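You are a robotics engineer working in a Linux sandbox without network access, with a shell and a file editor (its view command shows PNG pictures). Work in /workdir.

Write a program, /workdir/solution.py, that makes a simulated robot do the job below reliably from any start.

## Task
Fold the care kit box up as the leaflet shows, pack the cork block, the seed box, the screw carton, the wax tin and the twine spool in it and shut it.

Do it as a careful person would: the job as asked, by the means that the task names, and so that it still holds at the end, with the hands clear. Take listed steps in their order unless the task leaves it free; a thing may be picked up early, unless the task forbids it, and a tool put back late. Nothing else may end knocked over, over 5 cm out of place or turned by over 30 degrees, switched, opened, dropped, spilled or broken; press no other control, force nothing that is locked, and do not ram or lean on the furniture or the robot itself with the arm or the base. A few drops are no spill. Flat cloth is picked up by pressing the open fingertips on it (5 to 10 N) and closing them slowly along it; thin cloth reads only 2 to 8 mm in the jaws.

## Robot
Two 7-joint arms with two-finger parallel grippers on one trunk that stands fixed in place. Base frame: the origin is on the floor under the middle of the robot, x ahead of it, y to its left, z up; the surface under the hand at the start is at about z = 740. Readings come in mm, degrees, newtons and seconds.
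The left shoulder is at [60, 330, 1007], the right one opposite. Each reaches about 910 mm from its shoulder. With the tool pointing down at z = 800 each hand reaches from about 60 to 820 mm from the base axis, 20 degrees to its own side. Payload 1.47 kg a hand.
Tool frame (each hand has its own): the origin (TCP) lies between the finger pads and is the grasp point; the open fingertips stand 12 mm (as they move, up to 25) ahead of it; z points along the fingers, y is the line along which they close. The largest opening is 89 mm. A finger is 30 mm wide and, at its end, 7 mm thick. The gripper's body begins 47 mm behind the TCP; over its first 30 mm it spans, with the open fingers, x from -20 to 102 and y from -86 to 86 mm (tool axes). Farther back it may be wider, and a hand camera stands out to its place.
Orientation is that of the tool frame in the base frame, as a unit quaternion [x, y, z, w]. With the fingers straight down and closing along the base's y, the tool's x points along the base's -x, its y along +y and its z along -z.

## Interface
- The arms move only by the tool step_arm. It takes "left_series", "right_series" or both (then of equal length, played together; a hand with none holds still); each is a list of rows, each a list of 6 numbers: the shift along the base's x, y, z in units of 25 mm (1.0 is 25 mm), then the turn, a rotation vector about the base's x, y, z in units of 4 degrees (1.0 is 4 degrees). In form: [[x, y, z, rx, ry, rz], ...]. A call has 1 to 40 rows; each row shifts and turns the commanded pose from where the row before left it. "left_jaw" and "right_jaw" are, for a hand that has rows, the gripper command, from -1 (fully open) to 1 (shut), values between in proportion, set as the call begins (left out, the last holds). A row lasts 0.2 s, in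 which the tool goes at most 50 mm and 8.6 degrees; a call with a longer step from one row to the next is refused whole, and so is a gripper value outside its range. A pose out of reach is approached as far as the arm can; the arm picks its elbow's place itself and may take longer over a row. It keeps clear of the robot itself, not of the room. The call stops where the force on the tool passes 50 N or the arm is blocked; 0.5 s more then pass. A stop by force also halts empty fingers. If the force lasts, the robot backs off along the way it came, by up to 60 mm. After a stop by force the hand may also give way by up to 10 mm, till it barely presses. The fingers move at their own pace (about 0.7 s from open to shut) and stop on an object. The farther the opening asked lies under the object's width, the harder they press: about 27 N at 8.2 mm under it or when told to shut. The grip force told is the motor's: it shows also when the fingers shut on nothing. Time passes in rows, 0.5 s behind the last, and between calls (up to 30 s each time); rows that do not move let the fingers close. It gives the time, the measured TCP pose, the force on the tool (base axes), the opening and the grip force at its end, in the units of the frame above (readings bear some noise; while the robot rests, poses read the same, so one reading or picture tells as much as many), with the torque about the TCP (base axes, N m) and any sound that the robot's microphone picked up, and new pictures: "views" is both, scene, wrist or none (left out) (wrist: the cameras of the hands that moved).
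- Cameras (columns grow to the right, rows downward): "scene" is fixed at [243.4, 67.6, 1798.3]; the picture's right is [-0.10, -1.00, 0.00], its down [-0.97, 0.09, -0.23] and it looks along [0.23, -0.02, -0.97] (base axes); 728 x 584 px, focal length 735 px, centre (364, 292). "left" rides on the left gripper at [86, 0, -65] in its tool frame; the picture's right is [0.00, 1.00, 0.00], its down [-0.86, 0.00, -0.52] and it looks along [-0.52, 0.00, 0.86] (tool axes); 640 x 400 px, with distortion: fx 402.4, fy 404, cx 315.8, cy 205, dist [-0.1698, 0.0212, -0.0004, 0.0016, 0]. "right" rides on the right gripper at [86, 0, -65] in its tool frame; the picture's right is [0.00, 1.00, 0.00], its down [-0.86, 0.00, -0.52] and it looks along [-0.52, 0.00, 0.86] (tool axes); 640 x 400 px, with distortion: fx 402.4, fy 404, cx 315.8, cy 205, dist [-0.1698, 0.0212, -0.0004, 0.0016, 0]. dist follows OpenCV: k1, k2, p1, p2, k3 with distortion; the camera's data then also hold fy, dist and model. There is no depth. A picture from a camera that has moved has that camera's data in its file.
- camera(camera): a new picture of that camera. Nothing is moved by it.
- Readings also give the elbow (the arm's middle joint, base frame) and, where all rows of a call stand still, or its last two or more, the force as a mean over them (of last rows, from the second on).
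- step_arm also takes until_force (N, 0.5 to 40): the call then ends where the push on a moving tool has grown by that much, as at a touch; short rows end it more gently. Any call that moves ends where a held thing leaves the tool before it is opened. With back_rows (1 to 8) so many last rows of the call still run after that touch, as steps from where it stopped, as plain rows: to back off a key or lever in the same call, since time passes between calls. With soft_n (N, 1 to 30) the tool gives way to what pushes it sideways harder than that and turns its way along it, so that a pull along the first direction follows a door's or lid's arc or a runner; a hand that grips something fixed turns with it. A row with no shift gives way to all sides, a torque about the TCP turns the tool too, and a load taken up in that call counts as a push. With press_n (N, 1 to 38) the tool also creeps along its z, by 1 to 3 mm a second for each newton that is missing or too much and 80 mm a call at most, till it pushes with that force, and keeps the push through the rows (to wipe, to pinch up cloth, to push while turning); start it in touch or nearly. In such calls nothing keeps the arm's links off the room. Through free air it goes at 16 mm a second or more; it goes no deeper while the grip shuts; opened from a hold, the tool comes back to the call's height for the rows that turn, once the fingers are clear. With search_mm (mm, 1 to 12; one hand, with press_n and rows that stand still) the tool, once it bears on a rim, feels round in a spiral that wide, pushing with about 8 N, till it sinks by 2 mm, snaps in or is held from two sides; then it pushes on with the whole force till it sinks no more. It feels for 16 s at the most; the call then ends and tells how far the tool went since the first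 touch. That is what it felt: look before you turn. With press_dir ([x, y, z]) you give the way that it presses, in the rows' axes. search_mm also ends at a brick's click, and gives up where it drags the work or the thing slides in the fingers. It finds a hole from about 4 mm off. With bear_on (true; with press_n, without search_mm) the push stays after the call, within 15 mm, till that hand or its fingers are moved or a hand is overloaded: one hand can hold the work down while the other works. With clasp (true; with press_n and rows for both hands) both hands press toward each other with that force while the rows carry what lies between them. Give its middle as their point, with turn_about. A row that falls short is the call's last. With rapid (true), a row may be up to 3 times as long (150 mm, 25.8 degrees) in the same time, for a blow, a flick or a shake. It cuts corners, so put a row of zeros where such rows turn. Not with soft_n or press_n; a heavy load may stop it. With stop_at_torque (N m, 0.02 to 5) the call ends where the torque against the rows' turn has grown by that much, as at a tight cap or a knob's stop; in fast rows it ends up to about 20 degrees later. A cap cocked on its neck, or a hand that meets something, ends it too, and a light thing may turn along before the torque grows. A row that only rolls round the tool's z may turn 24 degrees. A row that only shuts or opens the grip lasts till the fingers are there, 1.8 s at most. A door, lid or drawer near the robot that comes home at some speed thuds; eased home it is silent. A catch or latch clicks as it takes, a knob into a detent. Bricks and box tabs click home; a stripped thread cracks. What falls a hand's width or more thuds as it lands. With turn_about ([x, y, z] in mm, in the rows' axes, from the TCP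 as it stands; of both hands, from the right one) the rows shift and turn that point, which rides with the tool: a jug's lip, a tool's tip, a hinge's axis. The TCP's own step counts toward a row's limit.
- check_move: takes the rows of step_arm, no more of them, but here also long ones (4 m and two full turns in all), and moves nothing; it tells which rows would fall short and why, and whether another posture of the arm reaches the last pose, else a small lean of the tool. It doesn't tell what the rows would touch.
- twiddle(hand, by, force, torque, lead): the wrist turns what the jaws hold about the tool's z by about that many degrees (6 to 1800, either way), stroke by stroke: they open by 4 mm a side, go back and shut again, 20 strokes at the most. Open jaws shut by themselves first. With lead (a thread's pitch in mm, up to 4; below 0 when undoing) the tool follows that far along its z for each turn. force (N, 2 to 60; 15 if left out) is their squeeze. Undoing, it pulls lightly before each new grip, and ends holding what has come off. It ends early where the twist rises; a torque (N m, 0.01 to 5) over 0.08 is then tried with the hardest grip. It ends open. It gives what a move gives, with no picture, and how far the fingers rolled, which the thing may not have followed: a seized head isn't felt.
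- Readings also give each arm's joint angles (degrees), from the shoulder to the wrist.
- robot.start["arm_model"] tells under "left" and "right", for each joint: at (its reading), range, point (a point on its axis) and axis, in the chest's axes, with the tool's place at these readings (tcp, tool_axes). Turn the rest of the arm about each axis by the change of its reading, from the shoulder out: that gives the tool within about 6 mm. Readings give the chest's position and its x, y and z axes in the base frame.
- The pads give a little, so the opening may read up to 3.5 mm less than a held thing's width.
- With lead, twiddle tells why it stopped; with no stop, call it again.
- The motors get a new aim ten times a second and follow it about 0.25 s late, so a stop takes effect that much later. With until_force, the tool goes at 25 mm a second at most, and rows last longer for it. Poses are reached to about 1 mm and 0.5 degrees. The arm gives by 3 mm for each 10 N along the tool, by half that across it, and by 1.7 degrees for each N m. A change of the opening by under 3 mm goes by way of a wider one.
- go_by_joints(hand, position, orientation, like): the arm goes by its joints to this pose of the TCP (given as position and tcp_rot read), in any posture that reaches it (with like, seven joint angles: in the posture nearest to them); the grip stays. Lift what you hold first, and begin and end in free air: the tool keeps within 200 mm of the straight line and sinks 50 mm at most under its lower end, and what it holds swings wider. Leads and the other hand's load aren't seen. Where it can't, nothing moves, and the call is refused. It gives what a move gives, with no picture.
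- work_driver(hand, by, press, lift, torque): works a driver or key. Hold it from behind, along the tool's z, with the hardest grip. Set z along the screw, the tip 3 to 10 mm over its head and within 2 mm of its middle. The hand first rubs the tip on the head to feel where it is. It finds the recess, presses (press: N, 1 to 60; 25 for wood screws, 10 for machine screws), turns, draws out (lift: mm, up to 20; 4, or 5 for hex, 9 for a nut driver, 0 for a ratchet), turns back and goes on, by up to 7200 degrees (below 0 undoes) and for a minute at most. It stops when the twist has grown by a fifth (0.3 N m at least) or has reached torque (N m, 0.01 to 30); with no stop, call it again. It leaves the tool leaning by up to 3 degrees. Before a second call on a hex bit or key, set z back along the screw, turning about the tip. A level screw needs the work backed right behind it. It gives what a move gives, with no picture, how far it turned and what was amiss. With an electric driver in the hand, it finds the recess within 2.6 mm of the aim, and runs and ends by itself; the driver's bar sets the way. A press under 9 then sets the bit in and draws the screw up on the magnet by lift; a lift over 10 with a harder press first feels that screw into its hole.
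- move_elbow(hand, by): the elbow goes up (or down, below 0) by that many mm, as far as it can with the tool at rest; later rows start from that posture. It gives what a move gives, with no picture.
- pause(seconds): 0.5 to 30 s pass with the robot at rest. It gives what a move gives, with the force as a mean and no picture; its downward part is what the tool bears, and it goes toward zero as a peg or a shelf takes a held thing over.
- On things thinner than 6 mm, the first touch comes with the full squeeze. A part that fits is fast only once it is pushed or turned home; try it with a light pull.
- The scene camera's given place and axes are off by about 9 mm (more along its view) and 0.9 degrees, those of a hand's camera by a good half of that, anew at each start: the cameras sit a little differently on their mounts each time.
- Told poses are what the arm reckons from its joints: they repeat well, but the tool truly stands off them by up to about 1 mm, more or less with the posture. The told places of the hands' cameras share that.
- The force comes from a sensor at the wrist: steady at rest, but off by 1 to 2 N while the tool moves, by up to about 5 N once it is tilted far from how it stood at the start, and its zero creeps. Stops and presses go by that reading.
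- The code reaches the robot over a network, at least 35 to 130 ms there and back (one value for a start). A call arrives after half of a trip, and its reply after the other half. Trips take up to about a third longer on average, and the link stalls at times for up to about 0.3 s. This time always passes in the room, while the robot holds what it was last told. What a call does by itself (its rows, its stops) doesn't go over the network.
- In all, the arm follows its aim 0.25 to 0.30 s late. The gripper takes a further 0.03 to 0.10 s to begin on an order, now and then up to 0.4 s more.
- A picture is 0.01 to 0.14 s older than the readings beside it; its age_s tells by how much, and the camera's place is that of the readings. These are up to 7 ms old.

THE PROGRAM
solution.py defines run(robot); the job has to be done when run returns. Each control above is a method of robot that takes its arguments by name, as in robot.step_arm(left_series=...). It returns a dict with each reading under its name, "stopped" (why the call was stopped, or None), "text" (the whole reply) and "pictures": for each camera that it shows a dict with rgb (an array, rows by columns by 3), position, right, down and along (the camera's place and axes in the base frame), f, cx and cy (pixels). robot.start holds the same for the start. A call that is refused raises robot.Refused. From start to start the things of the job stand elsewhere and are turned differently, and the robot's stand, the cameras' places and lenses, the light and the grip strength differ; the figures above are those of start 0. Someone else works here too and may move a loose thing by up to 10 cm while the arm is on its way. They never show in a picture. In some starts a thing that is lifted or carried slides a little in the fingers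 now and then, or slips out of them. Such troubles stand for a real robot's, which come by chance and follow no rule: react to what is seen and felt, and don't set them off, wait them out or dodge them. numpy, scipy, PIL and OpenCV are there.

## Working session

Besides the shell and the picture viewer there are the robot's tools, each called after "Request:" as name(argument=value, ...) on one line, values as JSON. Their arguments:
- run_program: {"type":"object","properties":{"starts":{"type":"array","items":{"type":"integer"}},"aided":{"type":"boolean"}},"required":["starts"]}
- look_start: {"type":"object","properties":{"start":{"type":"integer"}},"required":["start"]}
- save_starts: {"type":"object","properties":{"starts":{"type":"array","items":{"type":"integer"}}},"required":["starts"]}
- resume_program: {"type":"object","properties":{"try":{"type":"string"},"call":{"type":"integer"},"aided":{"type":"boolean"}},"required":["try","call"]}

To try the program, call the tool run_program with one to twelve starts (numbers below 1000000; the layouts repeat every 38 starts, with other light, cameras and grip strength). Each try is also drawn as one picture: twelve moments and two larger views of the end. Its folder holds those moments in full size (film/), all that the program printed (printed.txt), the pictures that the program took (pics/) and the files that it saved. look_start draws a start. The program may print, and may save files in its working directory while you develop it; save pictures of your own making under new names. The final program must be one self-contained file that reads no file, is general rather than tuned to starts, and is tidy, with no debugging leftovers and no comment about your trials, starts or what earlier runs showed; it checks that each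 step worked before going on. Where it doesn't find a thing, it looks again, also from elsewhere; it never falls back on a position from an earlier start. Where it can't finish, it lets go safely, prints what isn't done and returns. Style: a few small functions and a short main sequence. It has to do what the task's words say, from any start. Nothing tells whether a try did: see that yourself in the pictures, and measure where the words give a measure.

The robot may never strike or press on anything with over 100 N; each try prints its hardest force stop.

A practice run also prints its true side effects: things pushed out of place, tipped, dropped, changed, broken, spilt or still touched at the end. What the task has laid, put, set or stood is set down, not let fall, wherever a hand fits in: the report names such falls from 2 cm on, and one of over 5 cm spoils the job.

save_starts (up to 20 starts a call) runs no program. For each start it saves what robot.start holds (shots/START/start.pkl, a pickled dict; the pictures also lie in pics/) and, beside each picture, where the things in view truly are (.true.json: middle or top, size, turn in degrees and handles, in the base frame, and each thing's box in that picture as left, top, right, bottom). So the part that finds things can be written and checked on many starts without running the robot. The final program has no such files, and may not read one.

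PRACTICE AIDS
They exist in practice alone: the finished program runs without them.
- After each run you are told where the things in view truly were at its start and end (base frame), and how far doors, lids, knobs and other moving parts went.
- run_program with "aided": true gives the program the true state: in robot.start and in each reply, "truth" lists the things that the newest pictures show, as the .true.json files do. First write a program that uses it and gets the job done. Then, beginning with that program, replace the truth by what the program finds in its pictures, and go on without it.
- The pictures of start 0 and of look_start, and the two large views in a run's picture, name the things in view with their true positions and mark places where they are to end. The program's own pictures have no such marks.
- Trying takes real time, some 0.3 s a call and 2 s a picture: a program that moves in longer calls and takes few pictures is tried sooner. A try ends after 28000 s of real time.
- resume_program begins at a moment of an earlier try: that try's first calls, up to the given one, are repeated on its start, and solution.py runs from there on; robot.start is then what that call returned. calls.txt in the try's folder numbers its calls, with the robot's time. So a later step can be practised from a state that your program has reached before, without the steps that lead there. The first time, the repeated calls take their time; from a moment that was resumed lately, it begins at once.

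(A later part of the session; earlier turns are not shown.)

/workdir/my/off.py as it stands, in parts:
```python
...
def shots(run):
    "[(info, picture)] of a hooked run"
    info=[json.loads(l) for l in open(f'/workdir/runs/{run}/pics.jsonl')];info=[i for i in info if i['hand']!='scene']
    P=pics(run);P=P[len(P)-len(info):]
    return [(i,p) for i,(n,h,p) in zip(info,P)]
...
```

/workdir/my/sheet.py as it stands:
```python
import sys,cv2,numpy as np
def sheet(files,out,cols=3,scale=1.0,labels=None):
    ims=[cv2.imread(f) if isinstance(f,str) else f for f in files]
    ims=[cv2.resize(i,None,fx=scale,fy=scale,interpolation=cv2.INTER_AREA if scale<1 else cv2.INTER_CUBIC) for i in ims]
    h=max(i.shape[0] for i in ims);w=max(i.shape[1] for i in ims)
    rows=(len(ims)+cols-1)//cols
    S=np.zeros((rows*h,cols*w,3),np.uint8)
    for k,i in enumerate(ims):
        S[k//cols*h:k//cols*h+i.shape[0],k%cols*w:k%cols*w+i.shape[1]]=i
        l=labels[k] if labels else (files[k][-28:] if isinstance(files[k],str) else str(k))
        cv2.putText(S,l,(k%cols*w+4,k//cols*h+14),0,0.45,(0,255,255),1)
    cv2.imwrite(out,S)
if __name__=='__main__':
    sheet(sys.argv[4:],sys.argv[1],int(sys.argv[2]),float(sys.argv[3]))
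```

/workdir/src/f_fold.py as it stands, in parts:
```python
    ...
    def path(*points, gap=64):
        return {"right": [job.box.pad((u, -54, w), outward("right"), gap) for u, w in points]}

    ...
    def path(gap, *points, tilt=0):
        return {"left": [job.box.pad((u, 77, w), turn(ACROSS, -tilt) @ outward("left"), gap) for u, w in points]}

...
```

Request:
run_program(starts=[4,7,12,3], aided=true)

```text
start 4: the program ran to its end; ended at 597 s after 297 calls; force stops 0; side effects: none; picture: runs/048_start4/film.png
truly, at the start (base frame, mm): care kit box middle [501.0, -241.0, 741.0], turned -85.0 degrees; cork block middle [542.0, 221.0, 763.0], turned -90.0 degrees; care kit box inside top [503.0, -241.0, 743.0], turned -85.0 degrees; seed box middle [634.0, 265.0, 762.0], turned -89.0 degrees; screw carton middle [628.0, 170.0, 765.0], turned -98.0 degrees; wax tin middle [454.0, 273.0, 763.0], turned -93.0 degrees; twine spool middle [450.0, 178.0, 767.0], turned -93.0 degrees; goods board middle [540.0, 222.0, 746.0], turned -93.0 degrees; care kit box left front ear middle [392.0, -128.0, 741.0], turned to -0.0 degrees (shut 90.0, open 0.0); care kit box front wall middle [406.0, -250.0, 741.0], turned to -0.0 degrees (shut 90.0, open 0.0); care kit box left side middle [490.0, -118.0, 741.0], turned to 0.0 degrees (shut 90.0, open 0.0); care kit box wall top middle [381.0, -252.0, 741.0], turned to -0.0 degrees (shut 90.0, open 0.0); care kit box inner wall middle [357.0, -254.0, 741.0], turned to -0.0 degrees (shut 90.0, open 0.0); care kit box left back ear middle [584.0, -109.0, 741.0], turned to 0.0 degrees (shut 90.0, open 0.0); care kit box back wall middle [597.0, -232.0, 741.0], turned to -0.0 degrees (shut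 90.0, open 0.0); care kit box right front ear middle [415.0, -372.0, 741.0], turned to -0.0 degrees (shut 90.0, open 0.0)
truly, at the end (base frame, mm): care kit box middle [468.0, -140.0, 741.0], turned -90.0 degrees; care kit box inside top [469.0, -140.0, 743.0], turned -90.0 degrees; care kit box left lid wing middle [470.0, -43.0, 767.0], turned to 87.3 degrees (shut 90.0, open 0.0); care kit box left side middle [468.0, -39.0, 763.0], turned to 89.1 degrees (shut 90.0, open 0.0); care kit box right lid wing middle [470.0, -238.0, 767.0], turned to 87.3 degrees (shut 90.0, open 0.0); care kit box right side middle [468.0, -242.0, 763.0], turned to 89.1 degrees (shut 90.0, open 0.0); care kit box right back ear middle [538.0, -218.0, 763.0], turned to 89.7 degrees (shut 90.0, open 0.0); care kit box lid middle [472.0, -140.0, 784.0], turned to 90.5 degrees (shut 90.0, open 0.0); care kit box wall top middle [396.0, -140.0, 785.0], turned to 84.4 degrees (shut 90.0, open 0.0); care kit box lid flap middle [404.0, -140.0, 766.0], turned to 89.8 degrees (shut 90.0, open 0.0); care kit box inner wall middle [400.0, -140.0, 764.0], turned to 94.6 degrees (shut 90.0, open 0.0); care kit box front wall middle [393.0, -140.0, 763.0], turned to 89.3 degrees (shut 90.0, open 0.0); care kit box back wall middle [542.0, -140.0, 763.0], turned to 90.2 degrees (shut 90.0, open 0.0); purple t-shirt middle [515.0, -526.0, 766.0], its own corners (two of the hem, then the upper outer ends) [[427.0, -479.0, 742.0], [543.0, -597.0, 742.0], [562.0, -575.0, 756.0], [493.0, -452.0, 741.0]], the middle of its top edge [622.0, -591.0, 748.0], 20% lying open; goods board middle [540.0, 222.0, 746.0], turned -93.0 degrees; care kit leaflet middle [828.0, 192.0, 873.0], turned -82.0 degrees
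truly, parts that move: care kit box left front ear turns from 90 (shut) to 0 (open) degrees: -0 at the start, -19 to 146.9 on the way, 89.5 at the end; care kit box front wall turns from 90 (shut) to 0 (open) degrees: -0 at the start, -0 to 90.5 on the way, 89.3 at the end; care kit box left side turns from 90 (shut) to 0 (open) degrees: 0 at the start, -0.2 to 142.9 on the way, 89.1 at the end; care kit box wall top turns from 90 (shut) to 0 (open) degrees: -0 at the start, -0 to 127.9 on the way, 84.4 at the end; care kit box inner wall turns from 90 (shut) to 0 (open) degrees: -0 at the start, -0 to 108.7 on the way, 94.6 at the end; care kit box left back ear turns from 90 (shut) to 0 (open) degrees: 0 at the start, -19 to 150.5 on the way, 89.7 at the end; care kit box back wall turns from 90 (shut) to 0 (open) degrees: -0 at the start, -0.3 to 90.6 on the way, 90.2 at the end; care kit box right front ear turns from 90 (shut) to 0 (open) degrees: -0 at the start, -20.7 to 149.1 on the way, 89.5 at the end
The box is folded, packed and shut.

start 7: the program ran to its end; ended at 582 s after 286 calls; force stops 0; side effects: none; picture: runs/048_start7/film.png
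truly, at the start (base frame, mm): care kit box middle [592.0, -252.0, 741.0], turned -107.0 degrees; cork block middle [515.0, 141.0, 763.0], turned 167.0 degrees; care kit box inside top [594.0, -253.0, 743.0], turned -107.0 degrees; seed box middle [537.0, 42.0, 762.0], turned 168.0 degrees; screw carton middle [445.0, 69.0, 765.0], turned 159.0 degrees; wax tin middle [585.0, 215.0, 763.0], turned 164.0 degrees; twine spool middle [493.0, 241.0, 767.0], turned 164.0 degrees; care kit leaflet middle [793.0, 147.0, 873.0], turned -96.0 degrees; goods board middle [515.0, 143.0, 746.0], turned 164.0 degrees; care kit box inner wall middle [454.0, -210.0, 741.0], turned to 0.0 degrees (shut 90.0, open 0.0); care kit box wall top middle [477.0, -217.0, 741.0], turned to -0.0 degrees (shut 90.0, open 0.0); care kit box front wall middle [501.0, -224.0, 741.0], turned to -0.0 degrees (shut 90.0, open 0.0); care kit box left front ear middle [535.0, -106.0, 741.0], turned to -0.0 degrees (shut 90.0, open 0.0); care kit box left side middle [628.0, -134.0, 741.0], turned to 0.0 degrees (shut 90.0, open 0.0); care kit box right front ear middle [463.0, -341.0, 741.0], turned to -0.0 degrees (shut 90.0, open 0.0); care kit box left back ear middle [719.0, -162.0, 741.0], turned to 0.0 degrees (shut 90.0, open 0.0)
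truly, at the end (base frame, mm): care kit box middle [470.0, -204.0, 741.0], turned -90.0 degrees; care kit box left side middle [470.0, -102.0, 763.0], turned to 89.4 degrees (shut 90.0, open 0.0); care kit box left lid wing middle [473.0, -106.0, 765.0], turned to 87.5 degrees (shut 90.0, open 0.0); care kit box right side middle [470.0, -305.0, 763.0], turned to 89.4 degrees (shut 90.0, open 0.0); care kit box right lid wing middle [473.0, -301.0, 765.0], turned to 87.6 degrees (shut 90.0, open 0.0); care kit box lid middle [475.0, -204.0, 781.0], turned to 92.6 degrees (shut 90.0, open 0.0); care kit box wall top middle [399.0, -203.0, 785.0], turned to 84.9 degrees (shut 90.0, open 0.0); care kit box inner wall middle [403.0, -203.0, 764.0], turned to 94.2 degrees (shut 90.0, open 0.0); care kit box lid flap middle [406.0, -203.0, 761.0], turned to 87.6 degrees (shut 90.0, open 0.0); care kit box front wall middle [396.0, -203.0, 763.0], turned to 89.3 degrees (shut 90.0, open 0.0); purple t-shirt middle [465.0, -576.0, 766.0], its own corners (two of the hem, then the upper outer ends) [[377.0, -529.0, 742.0], [493.0, -647.0, 742.0], [512.0, -625.0, 756.0], [443.0, -502.0, 741.0]], the middle of its top edge [572.0, -641.0, 748.0], 20% lying open; care kit box back wall middle [544.0, -204.0, 763.0], turned to 90.0 degrees (shut 90.0, open 0.0); goods board middle [515.0, 143.0, 746.0], turned 164.0 degrees; folded purple t-shirt middle [761.0, -583.0, 771.0], turned -89.0 degrees; care kit leaflet middle [792.0, 148.0, 873.0], turned -96.0 degrees; folded purple t-shirt middle [759.0, -591.0, 750.0], turned -91.0 degrees
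truly, parts that move: care kit box inner wall turns from 90 (shut) to 0 (open) degrees: 0 at the start, 0 to 107.8 on the way, 94.2 at the end; care kit box wall top turns from 90 (shut) to 0 (open) degrees: -0 at the start, -0 to 126.8 on the way, 84.9 at the end; care kit box front wall turns from 90 (shut) to 0 (open) degrees: -0 at the start, -0 to 90.2 on the way, 89.3 at the end; care kit box left front ear turns from 90 (shut) to 0 (open) degrees: -0 at the start, -23.6 to 146 on the way, 89.5 at the end; care kit box left side turns from 90 (shut) to 0 (open) degrees: 0 at the start, -0.2 to 144.5 on the way, 89.4 at the end; care kit box right front ear turns from 90 (shut) to 0 (open) degrees: -0 at the start, -22.3 to 151.1 on the way, 89.5 at the end; care kit box left back ear turns from 90 (shut) to 0 (open) degrees: 0 at the start, -23.5 to 148.9 on the way, 89.5 at the end; care kit box right side turns from 90 (shut) to 0 (open) degrees: 0 at the start, 0 to 144.1 on the way, 89.4 at the end
The box is folded, packed and shut.

start 12: the program ran to its end; ended at 550 s after 282 calls; force stops 0; side effects: none; picture: runs/048_start12/film.png
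truly, at the start (base frame, mm): care kit box middle [464.0, -236.0, 741.0], turned -106.0 degrees; cork block middle [522.0, 90.0, 763.0], turned -1.0 degrees; care kit box inside top [466.0, -236.0, 743.0], turned -106.0 degrees; seed box middle [480.0, 183.0, 762.0], turned 0.0 degrees; screw carton middle [576.0, 175.0, 765.0], turned -9.0 degrees; wax tin middle [469.0, 3.0, 763.0], turned -4.0 degrees; twine spool middle [564.0, -3.0, 767.0], turned -4.0 degrees; care kit box front wall middle [372.0, -209.0, 741.0], turned to -0.0 degrees (shut 90.0, open 0.0); goods board middle [522.0, 88.0, 746.0], turned -4.0 degrees; care kit box wall top middle [348.0, -202.0, 741.0], turned to -0.0 degrees (shut 90.0, open 0.0); care kit box inner wall middle [325.0, -196.0, 741.0], turned to -0.0 degrees (shut 90.0, open 0.0); care kit box right front ear middle [336.0, -327.0, 741.0], turned to -0.0 degrees (shut 90.0, open 0.0); care kit box left front ear middle [404.0, -91.0, 741.0], turned to -0.0 degrees (shut 90.0, open 0.0); care kit box right side middle [430.0, -354.0, 741.0], turned to 0.0 degrees (shut 90.0, open 0.0); care kit box left side middle [498.0, -118.0, 741.0], turned to 0.0 degrees (shut 90.0, open 0.0); care kit box back wall middle [556.0, -263.0, 741.0], turned to -0.0 degrees (shut 90.0, open 0.0)
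truly, at the end (base frame, mm): care kit box middle [469.0, -211.0, 741.0], turned -90.0 degrees; care kit box inside top [471.0, -211.0, 743.0], turned -90.0 degrees; care kit box left lid wing middle [471.0, -114.0, 766.0], turned to 87.4 degrees (shut 90.0, open 0.0); care kit box left side middle [469.0, -110.0, 763.0], turned to 89.2 degrees (shut 90.0, open 0.0); care kit box right lid wing middle [472.0, -309.0, 766.0], turned to 88.0 degrees (shut 90.0, open 0.0); care kit box right side middle [469.0, -313.0, 763.0], turned to 89.2 degrees (shut 90.0, open 0.0); care kit box lid middle [474.0, -211.0, 782.0], turned to 91.7 degrees (shut 90.0, open 0.0); goods board middle [522.0, 88.0, 746.0], turned -4.0 degrees; care kit box wall top middle [398.0, -211.0, 785.0], turned to 84.3 degrees (shut 90.0, open 0.0); purple t-shirt middle [465.0, -576.0, 766.0], its own corners (two of the hem, then the upper outer ends) [[377.0, -529.0, 742.0], [493.0, -647.0, 742.0], [512.0, -625.0, 756.0], [443.0, -502.0, 741.0]], the middle of its top edge [572.0, -641.0, 748.0], 20% lying open; care kit box lid flap middle [405.0, -211.0, 763.0], turned to 88.5 degrees (shut 90.0, open 0.0); care kit box inner wall middle [402.0, -211.0, 764.0], turned to 94.7 degrees (shut 90.0, open 0.0); care kit box front wall middle [394.0, -211.0, 763.0], turned to 89.3 degrees (shut 90.0, open 0.0); care kit box back wall middle [543.0, -211.0, 763.0], turned to 90.0 degrees (shut 90.0, open 0.0); folded purple t-shirt middle [761.0, -583.0, 771.0], turned -89.0 degrees; folded purple t-shirt middle [759.0, -591.0, 750.0], turned -91.0 degrees
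truly, parts that move: care kit box front wall turns from 90 (shut) to 0 (open) degrees: -0 at the start, -0 to 90.2 on the way, 89.3 at the end; care kit box wall top turns from 90 (shut) to 0 (open) degrees: -0 at the start, -0 to 128.5 on the way, 84.3 at the end; care kit box inner wall turns from 90 (shut) to 0 (open) degrees: -0 at the start, -0 to 108.6 on the way, 94.7 at the end; care kit box right front ear turns from 90 (shut) to 0 (open) degrees: -0 at the start, -23.6 to 148.7 on the way, 89.5 at the end; care kit box left front ear turns from 90 (shut) to 0 (open) degrees: -0 at the start, -23.3 to 147.7 on the way, 89.5 at the end; care kit box right side turns from 90 (shut) to 0 (open) degrees: 0 at the start, 0 to 144.5 on the way, 89.2 at the end; care kit box left side turns from 90 (shut) to 0 (open) degrees: 0 at the start, 0 to 144.4 on the way, 89.2 at the end; care kit box back wall turns from 90 (shut) to 0 (open) degrees: -0 at the start, -0.3 to 90.6 on the way, 90 at the end
The box is folded, packed and shut.

start 3: the program ran to its end; ended at 334 s after 172 calls; force stops 0; side effects: none; picture: runs/048_start3/film.png
truly, at the start (base frame, mm): care kit box middle [530.0, -230.0, 741.0], turned -90.0 degrees; cork block middle [557.0, 103.0, 763.0], turned 179.0 degrees; care kit box inside top [531.0, -230.0, 743.0], turned -90.0 degrees; seed box middle [599.0, 10.0, 762.0], turned -180.0 degrees; screw carton middle [504.0, 19.0, 765.0], turned 171.0 degrees; wax tin middle [611.0, 190.0, 763.0], turned 176.0 degrees; twine spool middle [516.0, 196.0, 767.0], turned 176.0 degrees; goods board middle [558.0, 105.0, 746.0], turned 176.0 degrees; care kit box wall top middle [409.0, -231.0, 741.0], turned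 to -0.0 degrees (shut 90.0, open 0.0); care kit box front wall middle [434.0, -231.0, 741.0], turned to -0.0 degrees (shut 90.0, open 0.0); care kit box inner wall middle [385.0, -232.0, 741.0], turned to -0.0 degrees (shut 90.0, open 0.0); care kit box left front ear middle [431.0, -108.0, 741.0], turned to -0.0 degrees (shut 90.0, open 0.0); care kit box left side middle [529.0, -107.0, 741.0], turned to 0.0 degrees (shut 90.0, open 0.0); care kit box right front ear middle [433.0, -354.0, 741.0], turned to -0.0 degrees (shut 90.0, open 0.0); care kit box right side middle [531.0, -354.0, 741.0], turned to 0.0 degrees (shut 90.0, open 0.0); care kit box back wall middle [626.0, -230.0, 741.0], turned to -0.0 degrees (shut 90.0, open 0.0)
truly, at the end (base frame, mm): care kit box middle [396.0, -195.0, 741.0], turned -94.0 degrees; cork block middle [557.0, 103.0, 763.0], turned 179.0 degrees; care kit box inside top [398.0, -195.0, 743.0], turned -94.0 degrees; seed box middle [599.0, 10.0, 762.0], turned -180.0 degrees; screw carton middle [504.0, 19.0, 765.0], turned 171.0 degrees; wax tin middle [611.0, 190.0, 763.0], turned 176.0 degrees; twine spool middle [516.0, 196.0, 767.0], turned 176.0 degrees; care kit box wall top middle [325.0, -190.0, 785.0], turned to 82.7 degrees (shut 90.0, open 0.0); care kit box inner wall middle [329.0, -190.0, 764.0], turned to 96.3 degrees (shut 90.0, open 0.0); care kit box front wall middle [322.0, -190.0, 763.0], turned to 89.4 degrees (shut 90.0, open 0.0); care kit box left side middle [403.0, -93.0, 763.0], turned to 88.7 degrees (shut 90.0, open 0.0); care kit box right lid wing middle [578.0, -305.0, 758.0], turned to 87.9 degrees (shut 90.0, open 0.0); care kit box lid flap middle [668.0, -213.0, 742.0], turned to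 3.1 degrees (shut 90.0, open 0.0); care kit box lid middle [582.0, -207.0, 741.0], turned to -0.0 degrees (shut 90.0, open 0.0); care kit box left back ear middle [475.0, -122.0, 763.0], turned to 82.8 degrees (shut 90.0, open 0.0); care kit box left lid wing middle [591.0, -109.0, 758.0], turned to 85.4 degrees (shut 90.0, open 0.0)
truly, parts that move: care kit box wall top turns from 90 (shut) to 0 (open) degrees: -0 at the start, -0 to 129 on the way, 82.7 at the end; care kit box front wall turns from 90 (shut) to 0 (open) degrees: -0 at the start, -0 to 89.9 on the way, 89.4 at the end; care kit box inner wall turns from 90 (shut) to 0 (open) degrees: -0 at the start, -0 to 108.3 on the way, 96.3 at the end; care kit box left front ear turns from 90 (shut) to 0 (open) degrees: -0 at the start, -21.5 to 146 on the way, 89.5 at the end; care kit box left side turns from 90 (shut) to 0 (open) degrees: 0 at the start, -0.1 to 143.7 on the way, 88.7 at the end; care kit box right front ear turns from 90 (shut) to 0 (open) degrees: -0 at the start, -22.1 to 150.1 on the way, 89.5 at the end; care kit box right side turns from 90 (shut) to 0 (open) degrees: 0 at the start, 0 to 144 on the way, 88.6 at the end; care kit box back wall turns from 90 (shut) to 0 (open) degrees: -0 at the start, -0.3 to 0.4 on the way, -0.2 at the end
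Stopped: the flap is not in the right hand. Not done: raising the back wall; packing the goods; shutting the lid.
```

```bash
cd /workdir && cp -r src my/src_048; sed -n '/step 4/,/step 7/p' runs/048_start4/log.txt | sed -E 's/<(fold_front_wall|fold_lid_edges|raise_back_wall)//' | cut -c1-150 | grep -v -E "^[0-9]+ t[0-9]+ (rise|locate|hold)"
```

```text
==== step 4 folding and locking the front wall after call 83 t 168.5 01:59:51
84 t172 crease_front_wall R [-184.4  -25.1   95.7] F[0.4 0.3 0.1] g0.0
85 t173 pry_up<crease_front_wall R [-183.4  -24.5    5.1] F[ 0.7 -0.   0.1] g0.0
86 t174 pry_up<crease_front_wall R [-184.   -25.3   -1.2] F[ 0.4 -0.1  0.3] g0.0
87 t178 press<pry_up<crease_front_wall R [-164.   -27.7   41.7] F[-6.6 -3.2  1.5] g0.0
88 t183 crease_front_wall R [-88.  -22.3  35.7] F[-2.2  0.   1.7] g0.0
89 t185 crease_front_wall R [-139.5  -39.8   89.2] F[0.2 0.1 0.4] g0.0
91 look<locate<crease_front_wall PIC right box 471.0 -108.0 2.0 lbe=84 ls=80 lfe=82 rbe=85 rfe=83 fw=5
   recognise True err [-4.9  5.1 -3. ] agree 0.67 was off [-4.7 -0.2 -1.1]
   TRUTH USED
93 look<locate<raise_front_wall PIC right box 471.0 -108.0 2.0 lbe=84 ls=80 lfe=82 rbe=85 fw=5 rs=80
   recognise True err [-2.7 -0.8 -0.3] agree 0.63 was off [0. 0. 0.]
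94 t194 raise_front_wall R [-101.6  -54.6    1.6] F[ 0.8 -0.2  0.5] g88.7
95 t195 raise_front_wall R [-92.9 -53.7  -1.3] F[-1.2 -0.6  2.8] g64.1
96 t199 press<raise_front_wall R [-66.4 -56.1  25.6] F[-7.4 -3.4  2.2] g65.5
97 t201 raise_front_wall R [-42.5 -52.4  22. ] F[-2.7 -0.9  2.7] g64.7
98 t202 raise_front_wall R [-43.7 -53.6   1.7] F[-3.2 -1.1 10.5] g66.7
99 t204 press<bear_on<raise_front_wall R [-40.6 -53.1  -4.9] F[-1.6 -1.5 19.6] g66.7
101 look<locate<lock_front_wall PIC left box 473.0 -109.0 3.0 rfe=94 fw=82 iw=3 wt=70 rs=81 rbe=85 lfe=94 lbe=84 ls=81
   recognise True err [-0.8 -1.7  0.2] agree 0.94 was off [-4.7  0.4 -1.3]
102 t208 lock_front_wall L [-58.5 100.1  99.5] F[ 0.1 -0.1  0. ] g46.4
103 t209 lock_front_wall L [-58.2  77.   73.2] F[-0.1 -0.1 -0.1] g46.4
104 t212 lock_front_wall L [-57.9  76.6   9.8] F[1.1 0.8 4.5] g47.3
105 t214 lock_front_wall L [-57.8  76.5   2.3] F[ 1.9 -0.8  4.9] g48.1
106 t215 lock_front_wall L [-65.6  76.3   1.6] F[ 2.4 -0.   5.6] g48.1
107 t217 lock_front_wall L [-62.7  77.    4.9] F[ 4.9 -1.   7. ] g26.7
108 t218 lock_front_wall L [-67.   77.1   5. ] F[ 4.3 -0.4  7.4] g18.0
109 t219 lock_front_wall L [-70.1  77.5   4.5] F[2.7 0.  8.5] g9.6
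110 t221 lock_front_wall L [-70.4  77.3   4.4] F[4.5 0.5 7.2] g9.9
111 t222 lock_front_wall L [-70.4  77.1   4.4] F[1.8 1.6 8.3] g9.6
112 t226 grip<lock_front_wall L [-71.2  77.8   4.4] F[ 0.4 -0.2 -0.1] g30.4 !! heard: click, click
114 t228 lock_front_wall R [-58.9 -57.6   4.2] F[0.2 0.1 0.2] g63.2 !! stopped in row 3 (right hand): the held thing left the tool; the commanded pose
115 t229 lock_front_wall R [-53.5 -54.4  68.5] F[ 0.3 -0.   0.2] g63.2
==== step 5 folding the lid's wings and flap after call 115 t 228.9 02:02:16
116 t230 fold_lid_edges R [  -0.3 -134.7  145.3] F[0.5 0.2 0.3] g63.2
118 look<locate PIC left box 470.0 -111.0 3.0 rs=89 lbe=84 ls=89 rbe=85 rfe=90 wt=81 iw=98 lfe=90 fw=89
   recognise False err [2.3 0.1 0.2] agree 0.05 was off [2.3 0.1 0.2]
   TRUTH USED
119 t234 grip_front_wall L [-70.3  70.6  66.4] F[ 0.3 -0.2 -0.3] g35.1
120 t235 grip_front_wall L [-71.2  70.6  19.3] F[ 0.3 -0.3  0.1] g35.1
121 t237 grip<grip_front_wall L [-71.2  70.3  19.5] F[ 0.1 -0.2 -0.2] g9.6
122 t239 slide_tray L [-138.6   48.5   19.4] F[ 0.4 -0.2 -0.3] g9.6
123 t241 grip<slide_tray L [-70.9  70.1  19.4] F[ 0.3 -0.1 -0.2] g34.5
125 t245 fold_wing L [150.   59.4  66.8] F[0.3 0.  0. ] g34.5 R [ 189.3 -150.1  147.6] F[0.4 0.3 0.4] g63.2
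128 t251 press<bear_on<hold L [150.2  59.7   2.6] F[-10.4   7.   37.8] g0.0
130 look<locate<fold_wing PIC right box 400.0 -140.0 0.0 llw=1 lbe=84 ls=89 rbe=85 rs=89
   recognise False err [0. 0. 0.] agree 0.18 was off [0. 0. 0.]
   TRUTH USED
131 t255 pry_up<fold_panel<fold_wing R [ 197.9 -150.9    6.3] F[0.3 0.4 0.3] g0.0
132 t257 pry_up<fold_panel<fold_wing R [ 198.7 -151.    -0.5] F[-1.3 -0.5  3.6] g0.0
133 t261 press<pry_up<fold_panel R [ 199.3 -136.2   24.7] F[ -1.1 -12.6   5.4] g0.0
134 t263 fold_panel<fold_wing R [ 199.3 -113.2   35.3] F[-2.6 -4.3  8.8] g0.0
135 t264 fold_panel<fold_wing R [ 197.3 -148.    -0.1] F[ 0.4 -0.2  0.4] g0.0
136 t272 fold_panel<fold_wing R [198.8 -89.4  15.6] F[ 0.2 -3.4  2.3] g0.0
137 t275 fold_panel<fold_wing R [ 197.2 -131.3   64.7] F[ 0.4 -0.2  0.3] g0.0
139 look<locate<fold_wing PIC right box 401.0 -140.0 0.0 llw=1 lbe=84 ls=89 rbe=85 rlw=86 rs=89
   recognise False err [-1.  0.  0.] agree 0.26 was off [-1.  0.  0.]
   TRUTH USED
140 t280 fold_lid_edges R [310.1 -29.4  67.1] F[0.4 0.5 0.4] g0.0
141 t281 pry_up<fold_panel R [308.4 -30.1   4.3] F[0.6 0.3 0. ] g0.0
142 t282 pry_up<fold_panel R [310.4 -30.4  -0.4] F[0.3 0.4 1.1] g0.0
143 t286 press<pry_up<fold_panel R [274.4 -31.1  25.3] F[ 0.6 -0.1  0.8] g0.0
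144 t288 fold_panel R [259.7 -30.   31.8] F[ 0.4 -0.2  0.3] g0.0
145 t289 fold_panel R [309.4 -30.3   3.9] F[ 0.5 -0.1  0.4] g0.0
146 t293 fold_panel R [270.7 -29.3  29.2] F[4.5 0.4 1.5] g0.0
147 t295 fold_panel R [288.7 -31.3  63.5] F[0.4 0.1 0.5] g0.0
148 t299 fold_wing L [185.1 155.7 120.7] F[ 0.3 -0.2  0. ] g0.0 R [149.9 -59.5  66.2] F[0.3 0.  0.3] g0.0
151 t304 press<bear_on<hold R [148.2 -59.7   1.9] F[-9.3 -6.4 38.4] g0.0
153 look<locate<fold_wing PIC left box 396.0 -133.0 -2.0 rlw=86 rbe=85 lf=42 lbe=83 rs=89 llw=1 ls=89
   recognise False err [ 5.2 -6.8  2. ] agree 0.30 was off [ 5.2 -6.8  2. ]
   TRUTH USED
154 t307 pry_up<fold_panel<fold_wing L [198.7 150.6   4.9] F[-0.1 -0.5  0.3] g0.0
155 t308 pry_up<fold_panel<fold_wing L [197.9 151.9   0.2] F[-0.3  0.4  2.5] g0.0
156 t312 press<pry_up<fold_panel L [200.5 134.5  25.9] F[-1.7 12.1  5.7] g0.0
157 t314 fold_panel<fold_wing L [199.6 112.5  31.8] F[2.  3.4 0. ] g0.0
158 t315 fold_panel<fold_wing L [195.9 148.    4.7] F[ 0.4 -0.3 -0.3] g0.0
159 t324 fold_panel<fold_wing L [199.2  89.1  15.7] F[0.2 3.  2. ] g0.0
160 t326 fold_panel<fold_wing L [196.9 131.1  63.8] F[ 0.2 -0.3 -0.3] g0.0
162 look<locate<fold_wing PIC left box 397.0 -132.0 -3.0 rlw=86 rbe=85 lf=42 lbe=83 rs=89 llw=87 ls=89
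   recognise False err [-0.9 -1.1  1. ] agree 0.00 was off [-0.9 -1.1  1. ]
   TRUTH USED
==== step 6 raising the back wall after call 162 t 327.1 02:05:29
165 look<locate PIC right box 397.0 -132.0 -3.0 rbe=85 rs=89 llw=87 lbe=83 rlw=86 rfe=90 ls=89
   recognise False err [0. 0. 0.] agree 0.00 was off [0. 0. 0.]
   TRUTH USED
166 t332 grip_front_wall L [-71.   70.4  66.5] F[ 0.2 -0.2 -0.3] g34.8
167 t334 grip_front_wall L [-71.   69.7  20.6] F[ 0.2 -0.2 -0.1] g34.8
168 t336 grip<grip_front_wall L [-71.   69.8  20.5] F[ 0.2 -0.1 -0.3] g9.6
169 t338 lift_lid_by_flap R [265.4 -50.5  65.5] F[ 0.2 -0.1  0.1] g60.0
170 t339 lift_lid_by_flap R [266.  -50.6  12.7] F[ 0.5 -0.3  0.6] g60.3
171 t340 lift_lid_by_flap R [261.  -50.1  15. ] F[ 4.1 -0.6  2.7] g20.9
172 t342 lift_lid_by_flap R [255.5 -47.6  16.2] F[-2.8 -0.  12.1] g3.2
173 t347 lift_lid_by_flap R [248.1 -47.2  13.2] F[-0.7  0.5  9.1] g3.2
174 t354 lift_lid_by_flap R [171.1 -49.5 158.3] F[2.7 1.5 2. ] g3.2
175 t356 lift_lid_by_flap R [238.1 -46.8  93.1] F[-1.3  1.  -0.4] g3.2
176 t358 grip<lift_lid_by_flap R [238.5 -47.2  93.3] F[0.3 0.2 0.3] g44.7
177 t359 lift_lid_by_flap R [238.5 -48.5 138.6] F[ 0.5  0.2 -0.4] g44.7
178 t363 push_back_wall_up R [291.3 -39.5  40.6] F[0.3 0.1 0.1] g0.0
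179 t371 push_back_wall_up R [ 44.9 -40.  135.1] F[2.  0.1 0.7] g0.0
180 t374 push_back_wall_up R [263.9 -39.7 169.6] F[0.4 0.4 0.4] g0.0
181 t377 raise_back_wall R [ 120.1 -230.2  170. ] F[0.1 0.  0.3] g0.0
182 t379 slide_tray L [-1.6 62.6 20.7] F[0.2 0.  0. ] g9.6
183 t380 grip<slide_tray L [-71.3  70.6  20.7] F[ 0.2 -0.1  0. ] g34.5
186 look<locate PIC right box 469.0 -140.0 0.0 lfe=90 wt=84 iw=95 fw=89 ls=89 rlw=86 rfe=90 lbe=84 rs=89
   recognise False err [1. 0. 0.] agree 0.02 was off [1. 0. 0.]
   TRUTH USED
==== step 7 packing the goods after call 186 t 382.5 02:07:22
```

```bash
cd /workdir && sed -n '/step 5/,/TROUBLE/p' runs/048_start3/log.txt | sed -E 's/<(fold_front_wall|fold_lid_edges|raise_back_wall)//' | cut -c1-150 | grep -v -E "^[0-9]+ t[0-9]+ (rise|locate|hold)" | sed -n '14,32p'; for n in 7 12; do sed -n '/step 5/,/step 6/p' runs/048_start$n/log.txt | grep "press<pry" | sed -n 2p; done
```

```text
   recognise False err [-2.  0.  0.] agree 0.16 was off [-2.  0.  0.]
   TRUTH USED
128 t242 pry_up<fold_panel<fold_wing R [ 198.3 -151.5    5.4] F[0.3 0.1 0.3] g0.0
129 t243 pry_up<fold_panel<fold_wing R [ 197.8 -151.1    0.1] F[-0.9 -0.1  1.8] g0.0
130 t247 press<pry_up<fold_panel R [ 198.  -135.    27.1] F[ -0.5 -10.7   4.9] g0.0
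131 t248 fold_panel<fold_wing R [ 199.1 -113.5   36.1] F[-2.1 -3.2  8.4] g0.0
132 t250 fold_panel<fold_wing R [ 196.4 -148.8    0.3] F[-0.3  0.   0.1] g0.0
133 t258 fold_panel<fold_wing R [199.1 -88.3  15.8] F[ 0.1 -2.9  2.1] g0.0
134 t260 fold_panel<fold_wing R [ 197.2 -130.5   64.1] F[-0.1  0.5  0.1] g0.0
136 look<locate<fold_wing PIC right box 402.0 -205.0 0.0 llw=1 lbe=83 ls=89 rbe=83 rlw=88 rs=89
   recognise False err [0. 1. 0.] agree 0.30 was off [0. 1. 0.]
   TRUTH USED
137 t265 fold_lid_edges R [311.3 -29.7  65.8] F[-0.2  0.1  0.1] g0.0
138 t266 pry_up<fold_panel R [309.2 -29.7   4.8] F[0.  0.2 0.4] g0.0
139 t268 pry_up<fold_panel R [309.9 -29.9   0.2] F[-0.2  0.2  0.7] g0.0
140 t271 press<pry_up<fold_panel R [258.  -29.7  23.8] F[ 0.  -0.2  0. ] g0.0
141 t273 fold_panel R [244.3 -29.9  31.6] F[-0.2 -0.3 -0.1] g0.0
142 t275 fold_panel R [309.6 -30.2   3.9] F[-0.4  0.4  0.1] g0.0
143 t278 fold_panel R [267.7 -29.8  26.5] F[0.1 0.  0. ] g0.0
148 t297 press<pry_up<fold_panel R [277.2 -32.3  25.2] F[ 5.1 -1.7  1.5] g0.0
144 t275 press<pry_up<fold_panel R [273.7 -29.9  23.6] F[-0.6  0.4  0.8] g0.0
```

```bash
cd /workdir && for n in 4 7 12; do echo "== $n"; sed -n '/step 7/,/step 8/p' runs/048_start$n/log.txt | grep -E "spot|!!|TRUTH|grip<" | sed -E 's/true.*//; s/<pack//; s/F\[.*\] g/g/' | cut -c1-110 | paste -sd'|' | sed 's/   */ /g' | fold -w 2000; done; for n in 4 7 12; do sed -n '/step 8/,$p' runs/048_start$n/log.txt | sed -E 's/<shut_lid//' | cut -c1-170 | grep -v -E "TRUTH|recogn" | sed -n '6,19p'; done
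```

```text
== 4
 spot cork block True err [8. 4. 0.] floor 1.35 | TRUTH USED| spot seed box True err [0.5 0. 1. ] floor 12.0 | spot screw carton True err [ 0. -0.5 0. ] floor 12.0 | spot wax tin True err [5.5 6.5 0. ] floor 1.35 | TRUTH USED| spot twine spool True err [2.5 1.5 0. ] floor 1.35 | spot cork block True err [-2. 7. 0.] floor 1.35 | TRUTH USED|197 t405 grip<pick L [ 72.5 359.9 14.1] g33.9|202 t417 put<pack_goods L [-22.4 56.5 5.4] g33.9 !! stopped in row 15 (left hand): the force on the tool ch|203 t419 grip<put L [-22.4 56.5 5.4] g40.9| spot seed box True err [-1.5 1.5 1. ] floor 12.0 |211 t431 grip<pick L [163. 405.6 13.8] g35.1|215 t441 put<pack_goods L [-21.8 -56.5 57.4] g0.0 !! stopped in row 10 (left hand): the held thing left the t| spot seed box True err [-2. 11. 16.] floor 12.0 | TRUTH USED| spot seed box True err [1.5 1.5 0. ] floor 1.35 |227 t459 grip<pick L [-20.5 -10.1 3.7] g35.1|232 t470 put<pack_goods L [-22. -56.5 7.9] g35.1 !! stopped in row 15 (left hand): the force on the tool ch|233 t472 grip<put L [-22. -56.5 8. ] g43.2| spot screw carton True err [-2. 0.5 1. ] floor 12.0 |241 t483 grip<pick L [157.9 310.3 15.2] g31.9|246 t496 put<pack_goods L [-23.1 0.1 9.2] g31.9 !! stopped in row 15 (left hand): the force on the tool ch|247 t497 grip<put L [-24.1 0.1 9.5] g38.9| spot wax tin True err [-0.5 3. 0. ] floor 12.0 |255 t509 grip<pick L [-15.6 416.6 14.5] g45.2|261 t522 grip<put L [ 37.5 -11.9 1.3] g53.1| spot twine spool True err [-1. 1. 0.] floor 12.0 |269 t535 grip<pick L [-21.1 318.6 14.3] g37.1|274 t545 put<pack_goods L [40.8 54.9 5.9] g37.1 !! stopped in row 15 (left hand): the force on the tool chang|275 t547 grip<put L [40.8 54.9 5.9] g45.2
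== 7
 spot cork block True err [ 6.5 -1. 1. ] floor 1.35 | TRUTH USED| spot seed box True err [ 0. -1. 1.] floor 12.0 | spot screw carton True err [ 0. -1. 1.] floor 12.0 | spot wax tin True err [8.5 3.5 0. ] floor 1.35 | TRUTH USED| spot twine spool True err [2. 2. 0.] floor 1.35 | spot cork block True err [ 4. -1.5 1. ] floor 1.35 |201 t416 pick<pack_goods L [ 50.4 342.4 10.2] g52.0 !! stopped in row 12 (left hand): the force on the tool c|202 t418 grip<pick L [ 51.2 342.7 12.4] g34.0|207 t428 put<pack_goods L [-22.6 57.1 3.8] g34.0 !! stopped in row 15 (left hand): the force on the tool ch|208 t430 grip<put L [-22.6 57.2 3.8] g40.8| spot seed box True err [-1. -0.5 1. ] floor 12.0 |216 t441 grip<pick L [ 67.4 243.4 13.9] g35.2|221 t452 put<pack_goods L [-21.7 -56.4 5.9] g35.2 !! stopped in row 15 (left hand): the force on the tool ch|222 t454 grip<put L [-21.9 -56.4 5.9] g43.2| spot screw carton True err [-0.5 -0.5 0. ] floor 12.0 |230 t466 grip<pick L [-23.2 272.2 14.2] g32.0|235 t476 put<pack_goods L [-24.3 0.7 5.4] g32.0 !! stopped in row 15 (left hand): the force on the tool ch|236 t478 grip<put L [-24.3 0.7 5.4] g38.8| spot wax tin True err [-0.5 0. 0. ] floor 12.0 |244 t491 grip<pick L [115.5 417.9 14. ] g45.2|249 t503 put<pack_goods L [ 38.4 -11.6 5.8] g45.2 !! stopped in row 15 (left hand): the force on the tool ch|250 t505 grip<put L [ 38.4 -11.6 5.8] g52.8| spot twine spool True err [-1.5 -1. 0. ] floor 12.0 |258 t517 grip<pick L [ 22.5 442.4 14.2] g37.2|263 t528 put<pack_goods L [40.3 54.7 5.4] g37.2 !! stopped in row 15 (left hand): the force on the tool chang|264 t530 grip<put L [40.3 54.7 5.5] g45.2
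== 12
 spot cork block True err [ 8.5 -2.5 0. ] floor 1.35 | TRUTH USED| spot seed box True err [0.5 0. 0. ] floor 12.0 | spot screw carton True err [1. 0. 0.] floor 12.0 | spot wax tin True err [ 4. -6. 0.] floor 1.35 | spot twine spool True err [0. 0.5 0. ] floor 12.0 | spot cork block True err [7. 0.5 0. ] floor 1.35 | TRUTH USED|198 t392 grip<pick L [ 52.1 301. 14. ] g34.0|203 t401 put<pack_goods L [-22. 57.1 5.3] g34.0 !! stopped in row 15 (left hand): the force on the tool ch|204 t403 grip<put L [-22. 57. 5.3] g40.9| spot seed box True err [1. 0.5 0. ] floor 12.0 |212 t416 grip<pick L [ 9.7 394.4 14.2] g35.3|217 t427 put<pack_goods L [-22.9 -55.6 6.5] g35.3 !! stopped in row 15 (left hand): the force on the tool ch|218 t428 grip<put L [-22.3 -55.7 6.3] g43.2| spot screw carton True err [1. 0.5 0. ] floor 12.0 |226 t442 grip<pick L [107.6 385.8 12.6] g32.0|231 t453 put<pack_goods L [-23.6 0.9 3.5] g32.0 !! stopped in row 15 (left hand): the force on the tool ch|232 t454 grip<put L [-23.6 0.9 3.5] g38.9| spot wax tin True err [1. 1. 0.] floor 12.0 |240 t465 grip<pick L [ -0.9 214.7 14.7] g45.2|245 t474 put<pack_goods L [ 38.4 -12. 6.7] g45.2 !! stopped in row 15 (left hand): the force on the tool ch|246 t476 grip<put L [ 38.4 -12. 6.7] g52.8| spot twine spool True err [1.5 1. 0. ] floor 12.0 |254 t488 grip<pick L [ 96. 208.7 14.2] g38.0|259 t497 put<pack_goods L [40.6 55.5 4.8] g38.0 !! stopped in row 15 (left hand): the force on the tool chang|260 t498 grip<put L [40.6 55.5 4.8] g44.6
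281 t562 swing_lid_over R [239.5  -0.1  84.4] F[ 0.1  0.  -0.3] g0.0
282 t569 swing_lid_over R [35.7  0.6 64.4] F[-0.1 -0.2  3. ] g0.0
283 t571 tuck_flap L [-96.5  -0.5  48.5] F[ 0.5 -0.4  0. ] g88.4
284 t574 tuck_flap L [-75.4   0.2  37.2] F[-1.1 -0.9 -0.7] g88.4
285 t575 tuck_flap L [-76.3   0.6  33.6] F[-2.1 -0.6 -2.3] g87.9 R [35.5  0.3 61.4] F[ 3.1 -0.1  9. ] g0.0
286 t577 tuck_flap R [32.8  0.2 51. ] F[ 3.5 -0.2  8.8] g0.0
287 t578 tuck_flap L [-103.3   -0.7   38.9] F[ 0.1 -0.7  0.1] g88.4
288 t579 press_lid_home R [30.9  0.1 45.8] F[2.6 0.7 4.3] g0.0
289 t581 press_lid_home R [30.1 -0.2 45.3] F[1.1 0.  1.5] g0.0 !! stopped in row 4 (right hand): the force on the tool changed by as much as was asked; the commanded pose
290 t589 press_lid_home L [-103.1   -0.6   38.8] F[ 0.4 -0.4 -0.1] g88.4 R [29.1 -0.1 45.3] F[ 0.8 -0.3  3.2] g0.0
291 t590 press_lid_home R [31.6 -1.  49.7] F[ 0.2 -0.2  0.3] g0.0
292 t592 rise<press_lid_home L [-103.6   -0.7  146.4] F[ 0.4 -0.4  0. ] g88.4 R [ 31.7  -0.3 146.6] F[ 0.3 -0.1  0.5] g0.0
293 t595 shut_lid L [-10.5 170.  145.7] F[ 0.7 -0.4 -0.1] g88.4 R [   3.1 -173.9  144.7] F[0.7 0.1 0.3] g0.0 !! left hand out of reach, approached as far as the arm can: 
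294 t596 locate R [   0.5 -189.7  146.8] F[0.4 0.1 0.3] g0.0
270 t545 swing_lid_over R [239.9  -1.1  85.4] F[0.1 0.1 0.1] g0.0
271 t552 swing_lid_over R [34.6  0.5 63.9] F[0.7 0.3 1.4] g0.0
272 t554 tuck_flap L [-95.5   0.1  48.1] F[-0.4  0.1 -0.2] g88.8
273 t556 tuck_flap L [-76.4   0.   37.3] F[-2.2  0.2 -0.6] g88.8
274 t558 tuck_flap L [-76.2  -0.1  34.2] F[-2.9  1.1 -0.8] g88.8 R [34.4  0.2 59.6] F[1.8 0.7 5.8] g0.0
275 t560 tuck_flap R [32.8 -0.2 51. ] F[3.  0.2 6.4] g0.0
276 t562 tuck_flap L [-104.4    0.9   39. ] F[-0.7  0.2  0. ] g88.8
277 t563 press_lid_home R [31.6 -0.  45.7] F[1.9 0.8 4.1] g0.0
278 t565 press_lid_home R [30.6 -0.3 44.5] F[0.  1.  1.7] g0.0 !! stopped in row 7 (right hand): the force on the tool changed by as much as was asked; the commanded pose
279 t574 press_lid_home L [-103.7    0.8   38.4] F[-0.3 -0.2  0.2] g88.8 R [30.7 -0.4 44.6] F[ 0.1  0.2 -0.1] g0.0
280 t575 press_lid_home R [31.1  0.2 49.4] F[-0.3  0.2 -0.6] g0.0
281 t576 rise<press_lid_home L [-103.7    1.2  146. ] F[-0.6 -0.1 -0.3] g88.8 R [ 31.    0.1 145.9] F[-0.1  0.  -0.1] g0.0
282 t580 shut_lid L [-10.3 173.5 145. ] F[ 0.   0.3 -0.1] g88.8 R [  -0.1 -190.5  146.2] F[ 0.2  0.5 -0.4] g0.0 !! left hand out of reach, approached as far as the arm ca
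283 t581 locate R [   0.6 -189.2  146.6] F[ 0.   0.  -0.3] g0.0
266 t513 swing_lid_over R [239.7  -0.5  85.3] F[-0.1  0.6  0. ] g0.0
267 t520 swing_lid_over R [35.  -0.2 64.1] F[ 0.4 -0.2  2.8] g0.0
268 t522 tuck_flap L [-96.7   0.3  47.4] F[ 0.  -0.4  0.5] g88.8
269 t525 tuck_flap L [-75.4   0.1  37.8] F[-1.9 -1.2 -0.3] g88.8
270 t526 tuck_flap L [-76.7   0.2  33.1] F[-2.3 -0.6 -1. ] g88.4 R [35.5 -0.4 60. ] F[ 2.1 -0.2  8. ] g0.0
271 t528 tuck_flap R [33.2  0.1 51.3] F[ 3.2 -0.4  7.6] g0.0
272 t530 tuck_flap L [-103.     0.3   38.7] F[ 0.  -0.2  0.2] g88.8
273 t531 press_lid_home R [30.5  0.4 46.2] F[2.3 0.9 4.5] g0.0
274 t533 press_lid_home R [30.   0.4 45. ] F[1.  0.8 1.8] g0.0 !! stopped in row 6 (right hand): the force on the tool changed by as much as was asked; the commanded pose
275 t541 press_lid_home L [-102.9   -0.    38.9] F[-0.5 -0.3  0.4] g88.8 R [29.9  0.3 45. ] F[0.3 0.6 2.8] g0.0
276 t543 press_lid_home R [30.4  0.2 48.8] F[0.  0.8 0.3] g0.0
277 t544 rise<press_lid_home L [-102.7    0.1  145.7] F[ 0.1 -0.4  0.2] g88.8 R [ 30.2  -0.4 146.3] F[-0.1  0.7  0.2] g0.0
278 t548 shut_lid L [-10.3 170.  146. ] F[ 0.  -0.3  0.5] g88.8 R [   3.6 -173.3  145.9] F[0.5 0.8 0.3] g0.0 !! left hand out of reach, approached as far as the arm can: 
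279 t549 locate R [   0.1 -190.2  146.3] F[-0.2  0.7  0. ] g0.0
```

View /workdir/runs/048_start7/film.png

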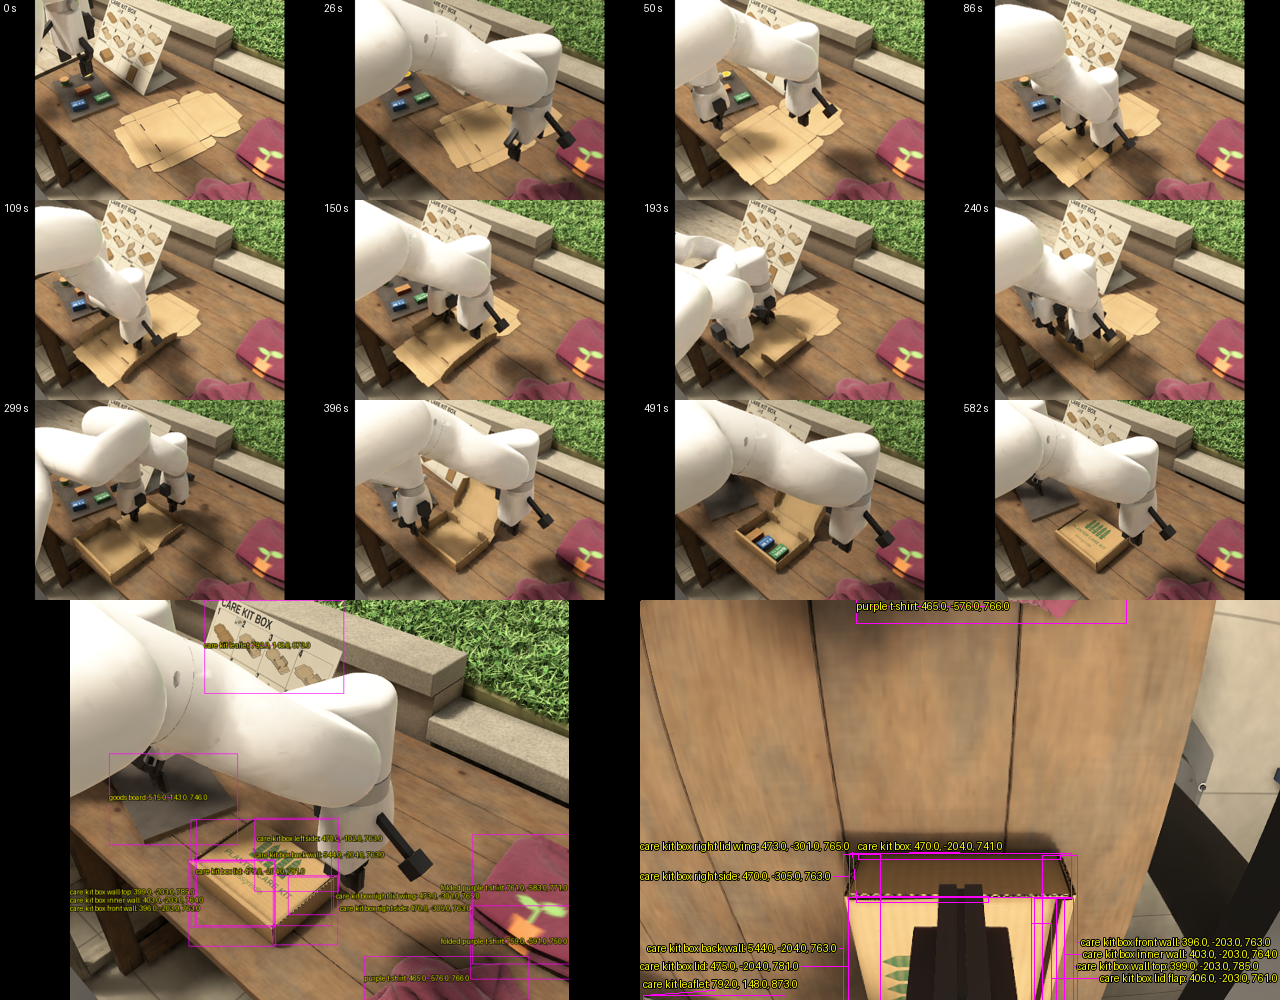

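```bash
cd /workdir && python3 - <<'E'
import sys;sys.path.insert(0,'/workdir/my')
from off import *
from sheet import sheet
S=shots('048_start7');L=[(i,p) for i,p in S if i['n']>85 and 'pick' not in i['where'] and 'look_for' not in i['where']]
print([(i['n'],i['where'][12:]) for i,p in L])
sheet([np.ascontiguousarray(np.array(p['rgb']).astype(np.uint8)[...,::-1]) for i,p in L][:12],'/tmp/a.png',3,0.85,[str(i['n']) for i,p in L])
E
```

```text
[(88, 'fold_ears'), (96, 'crease_front_wall'), (98, 'raise_front_wall'), (106, 'lock_front_wall'), (123, 'fold_lid_edges'), (135, 'fold_wing'), (144, 'fold_wing'), (158, 'fold_wing'), (167, 'fold_wing'), (170, 'raise_back_wall'), (191, 'raise_back_wall'), (267, 'shut_lid'), (284, 'shut_lid'), (286, 'shut_lid')]
```

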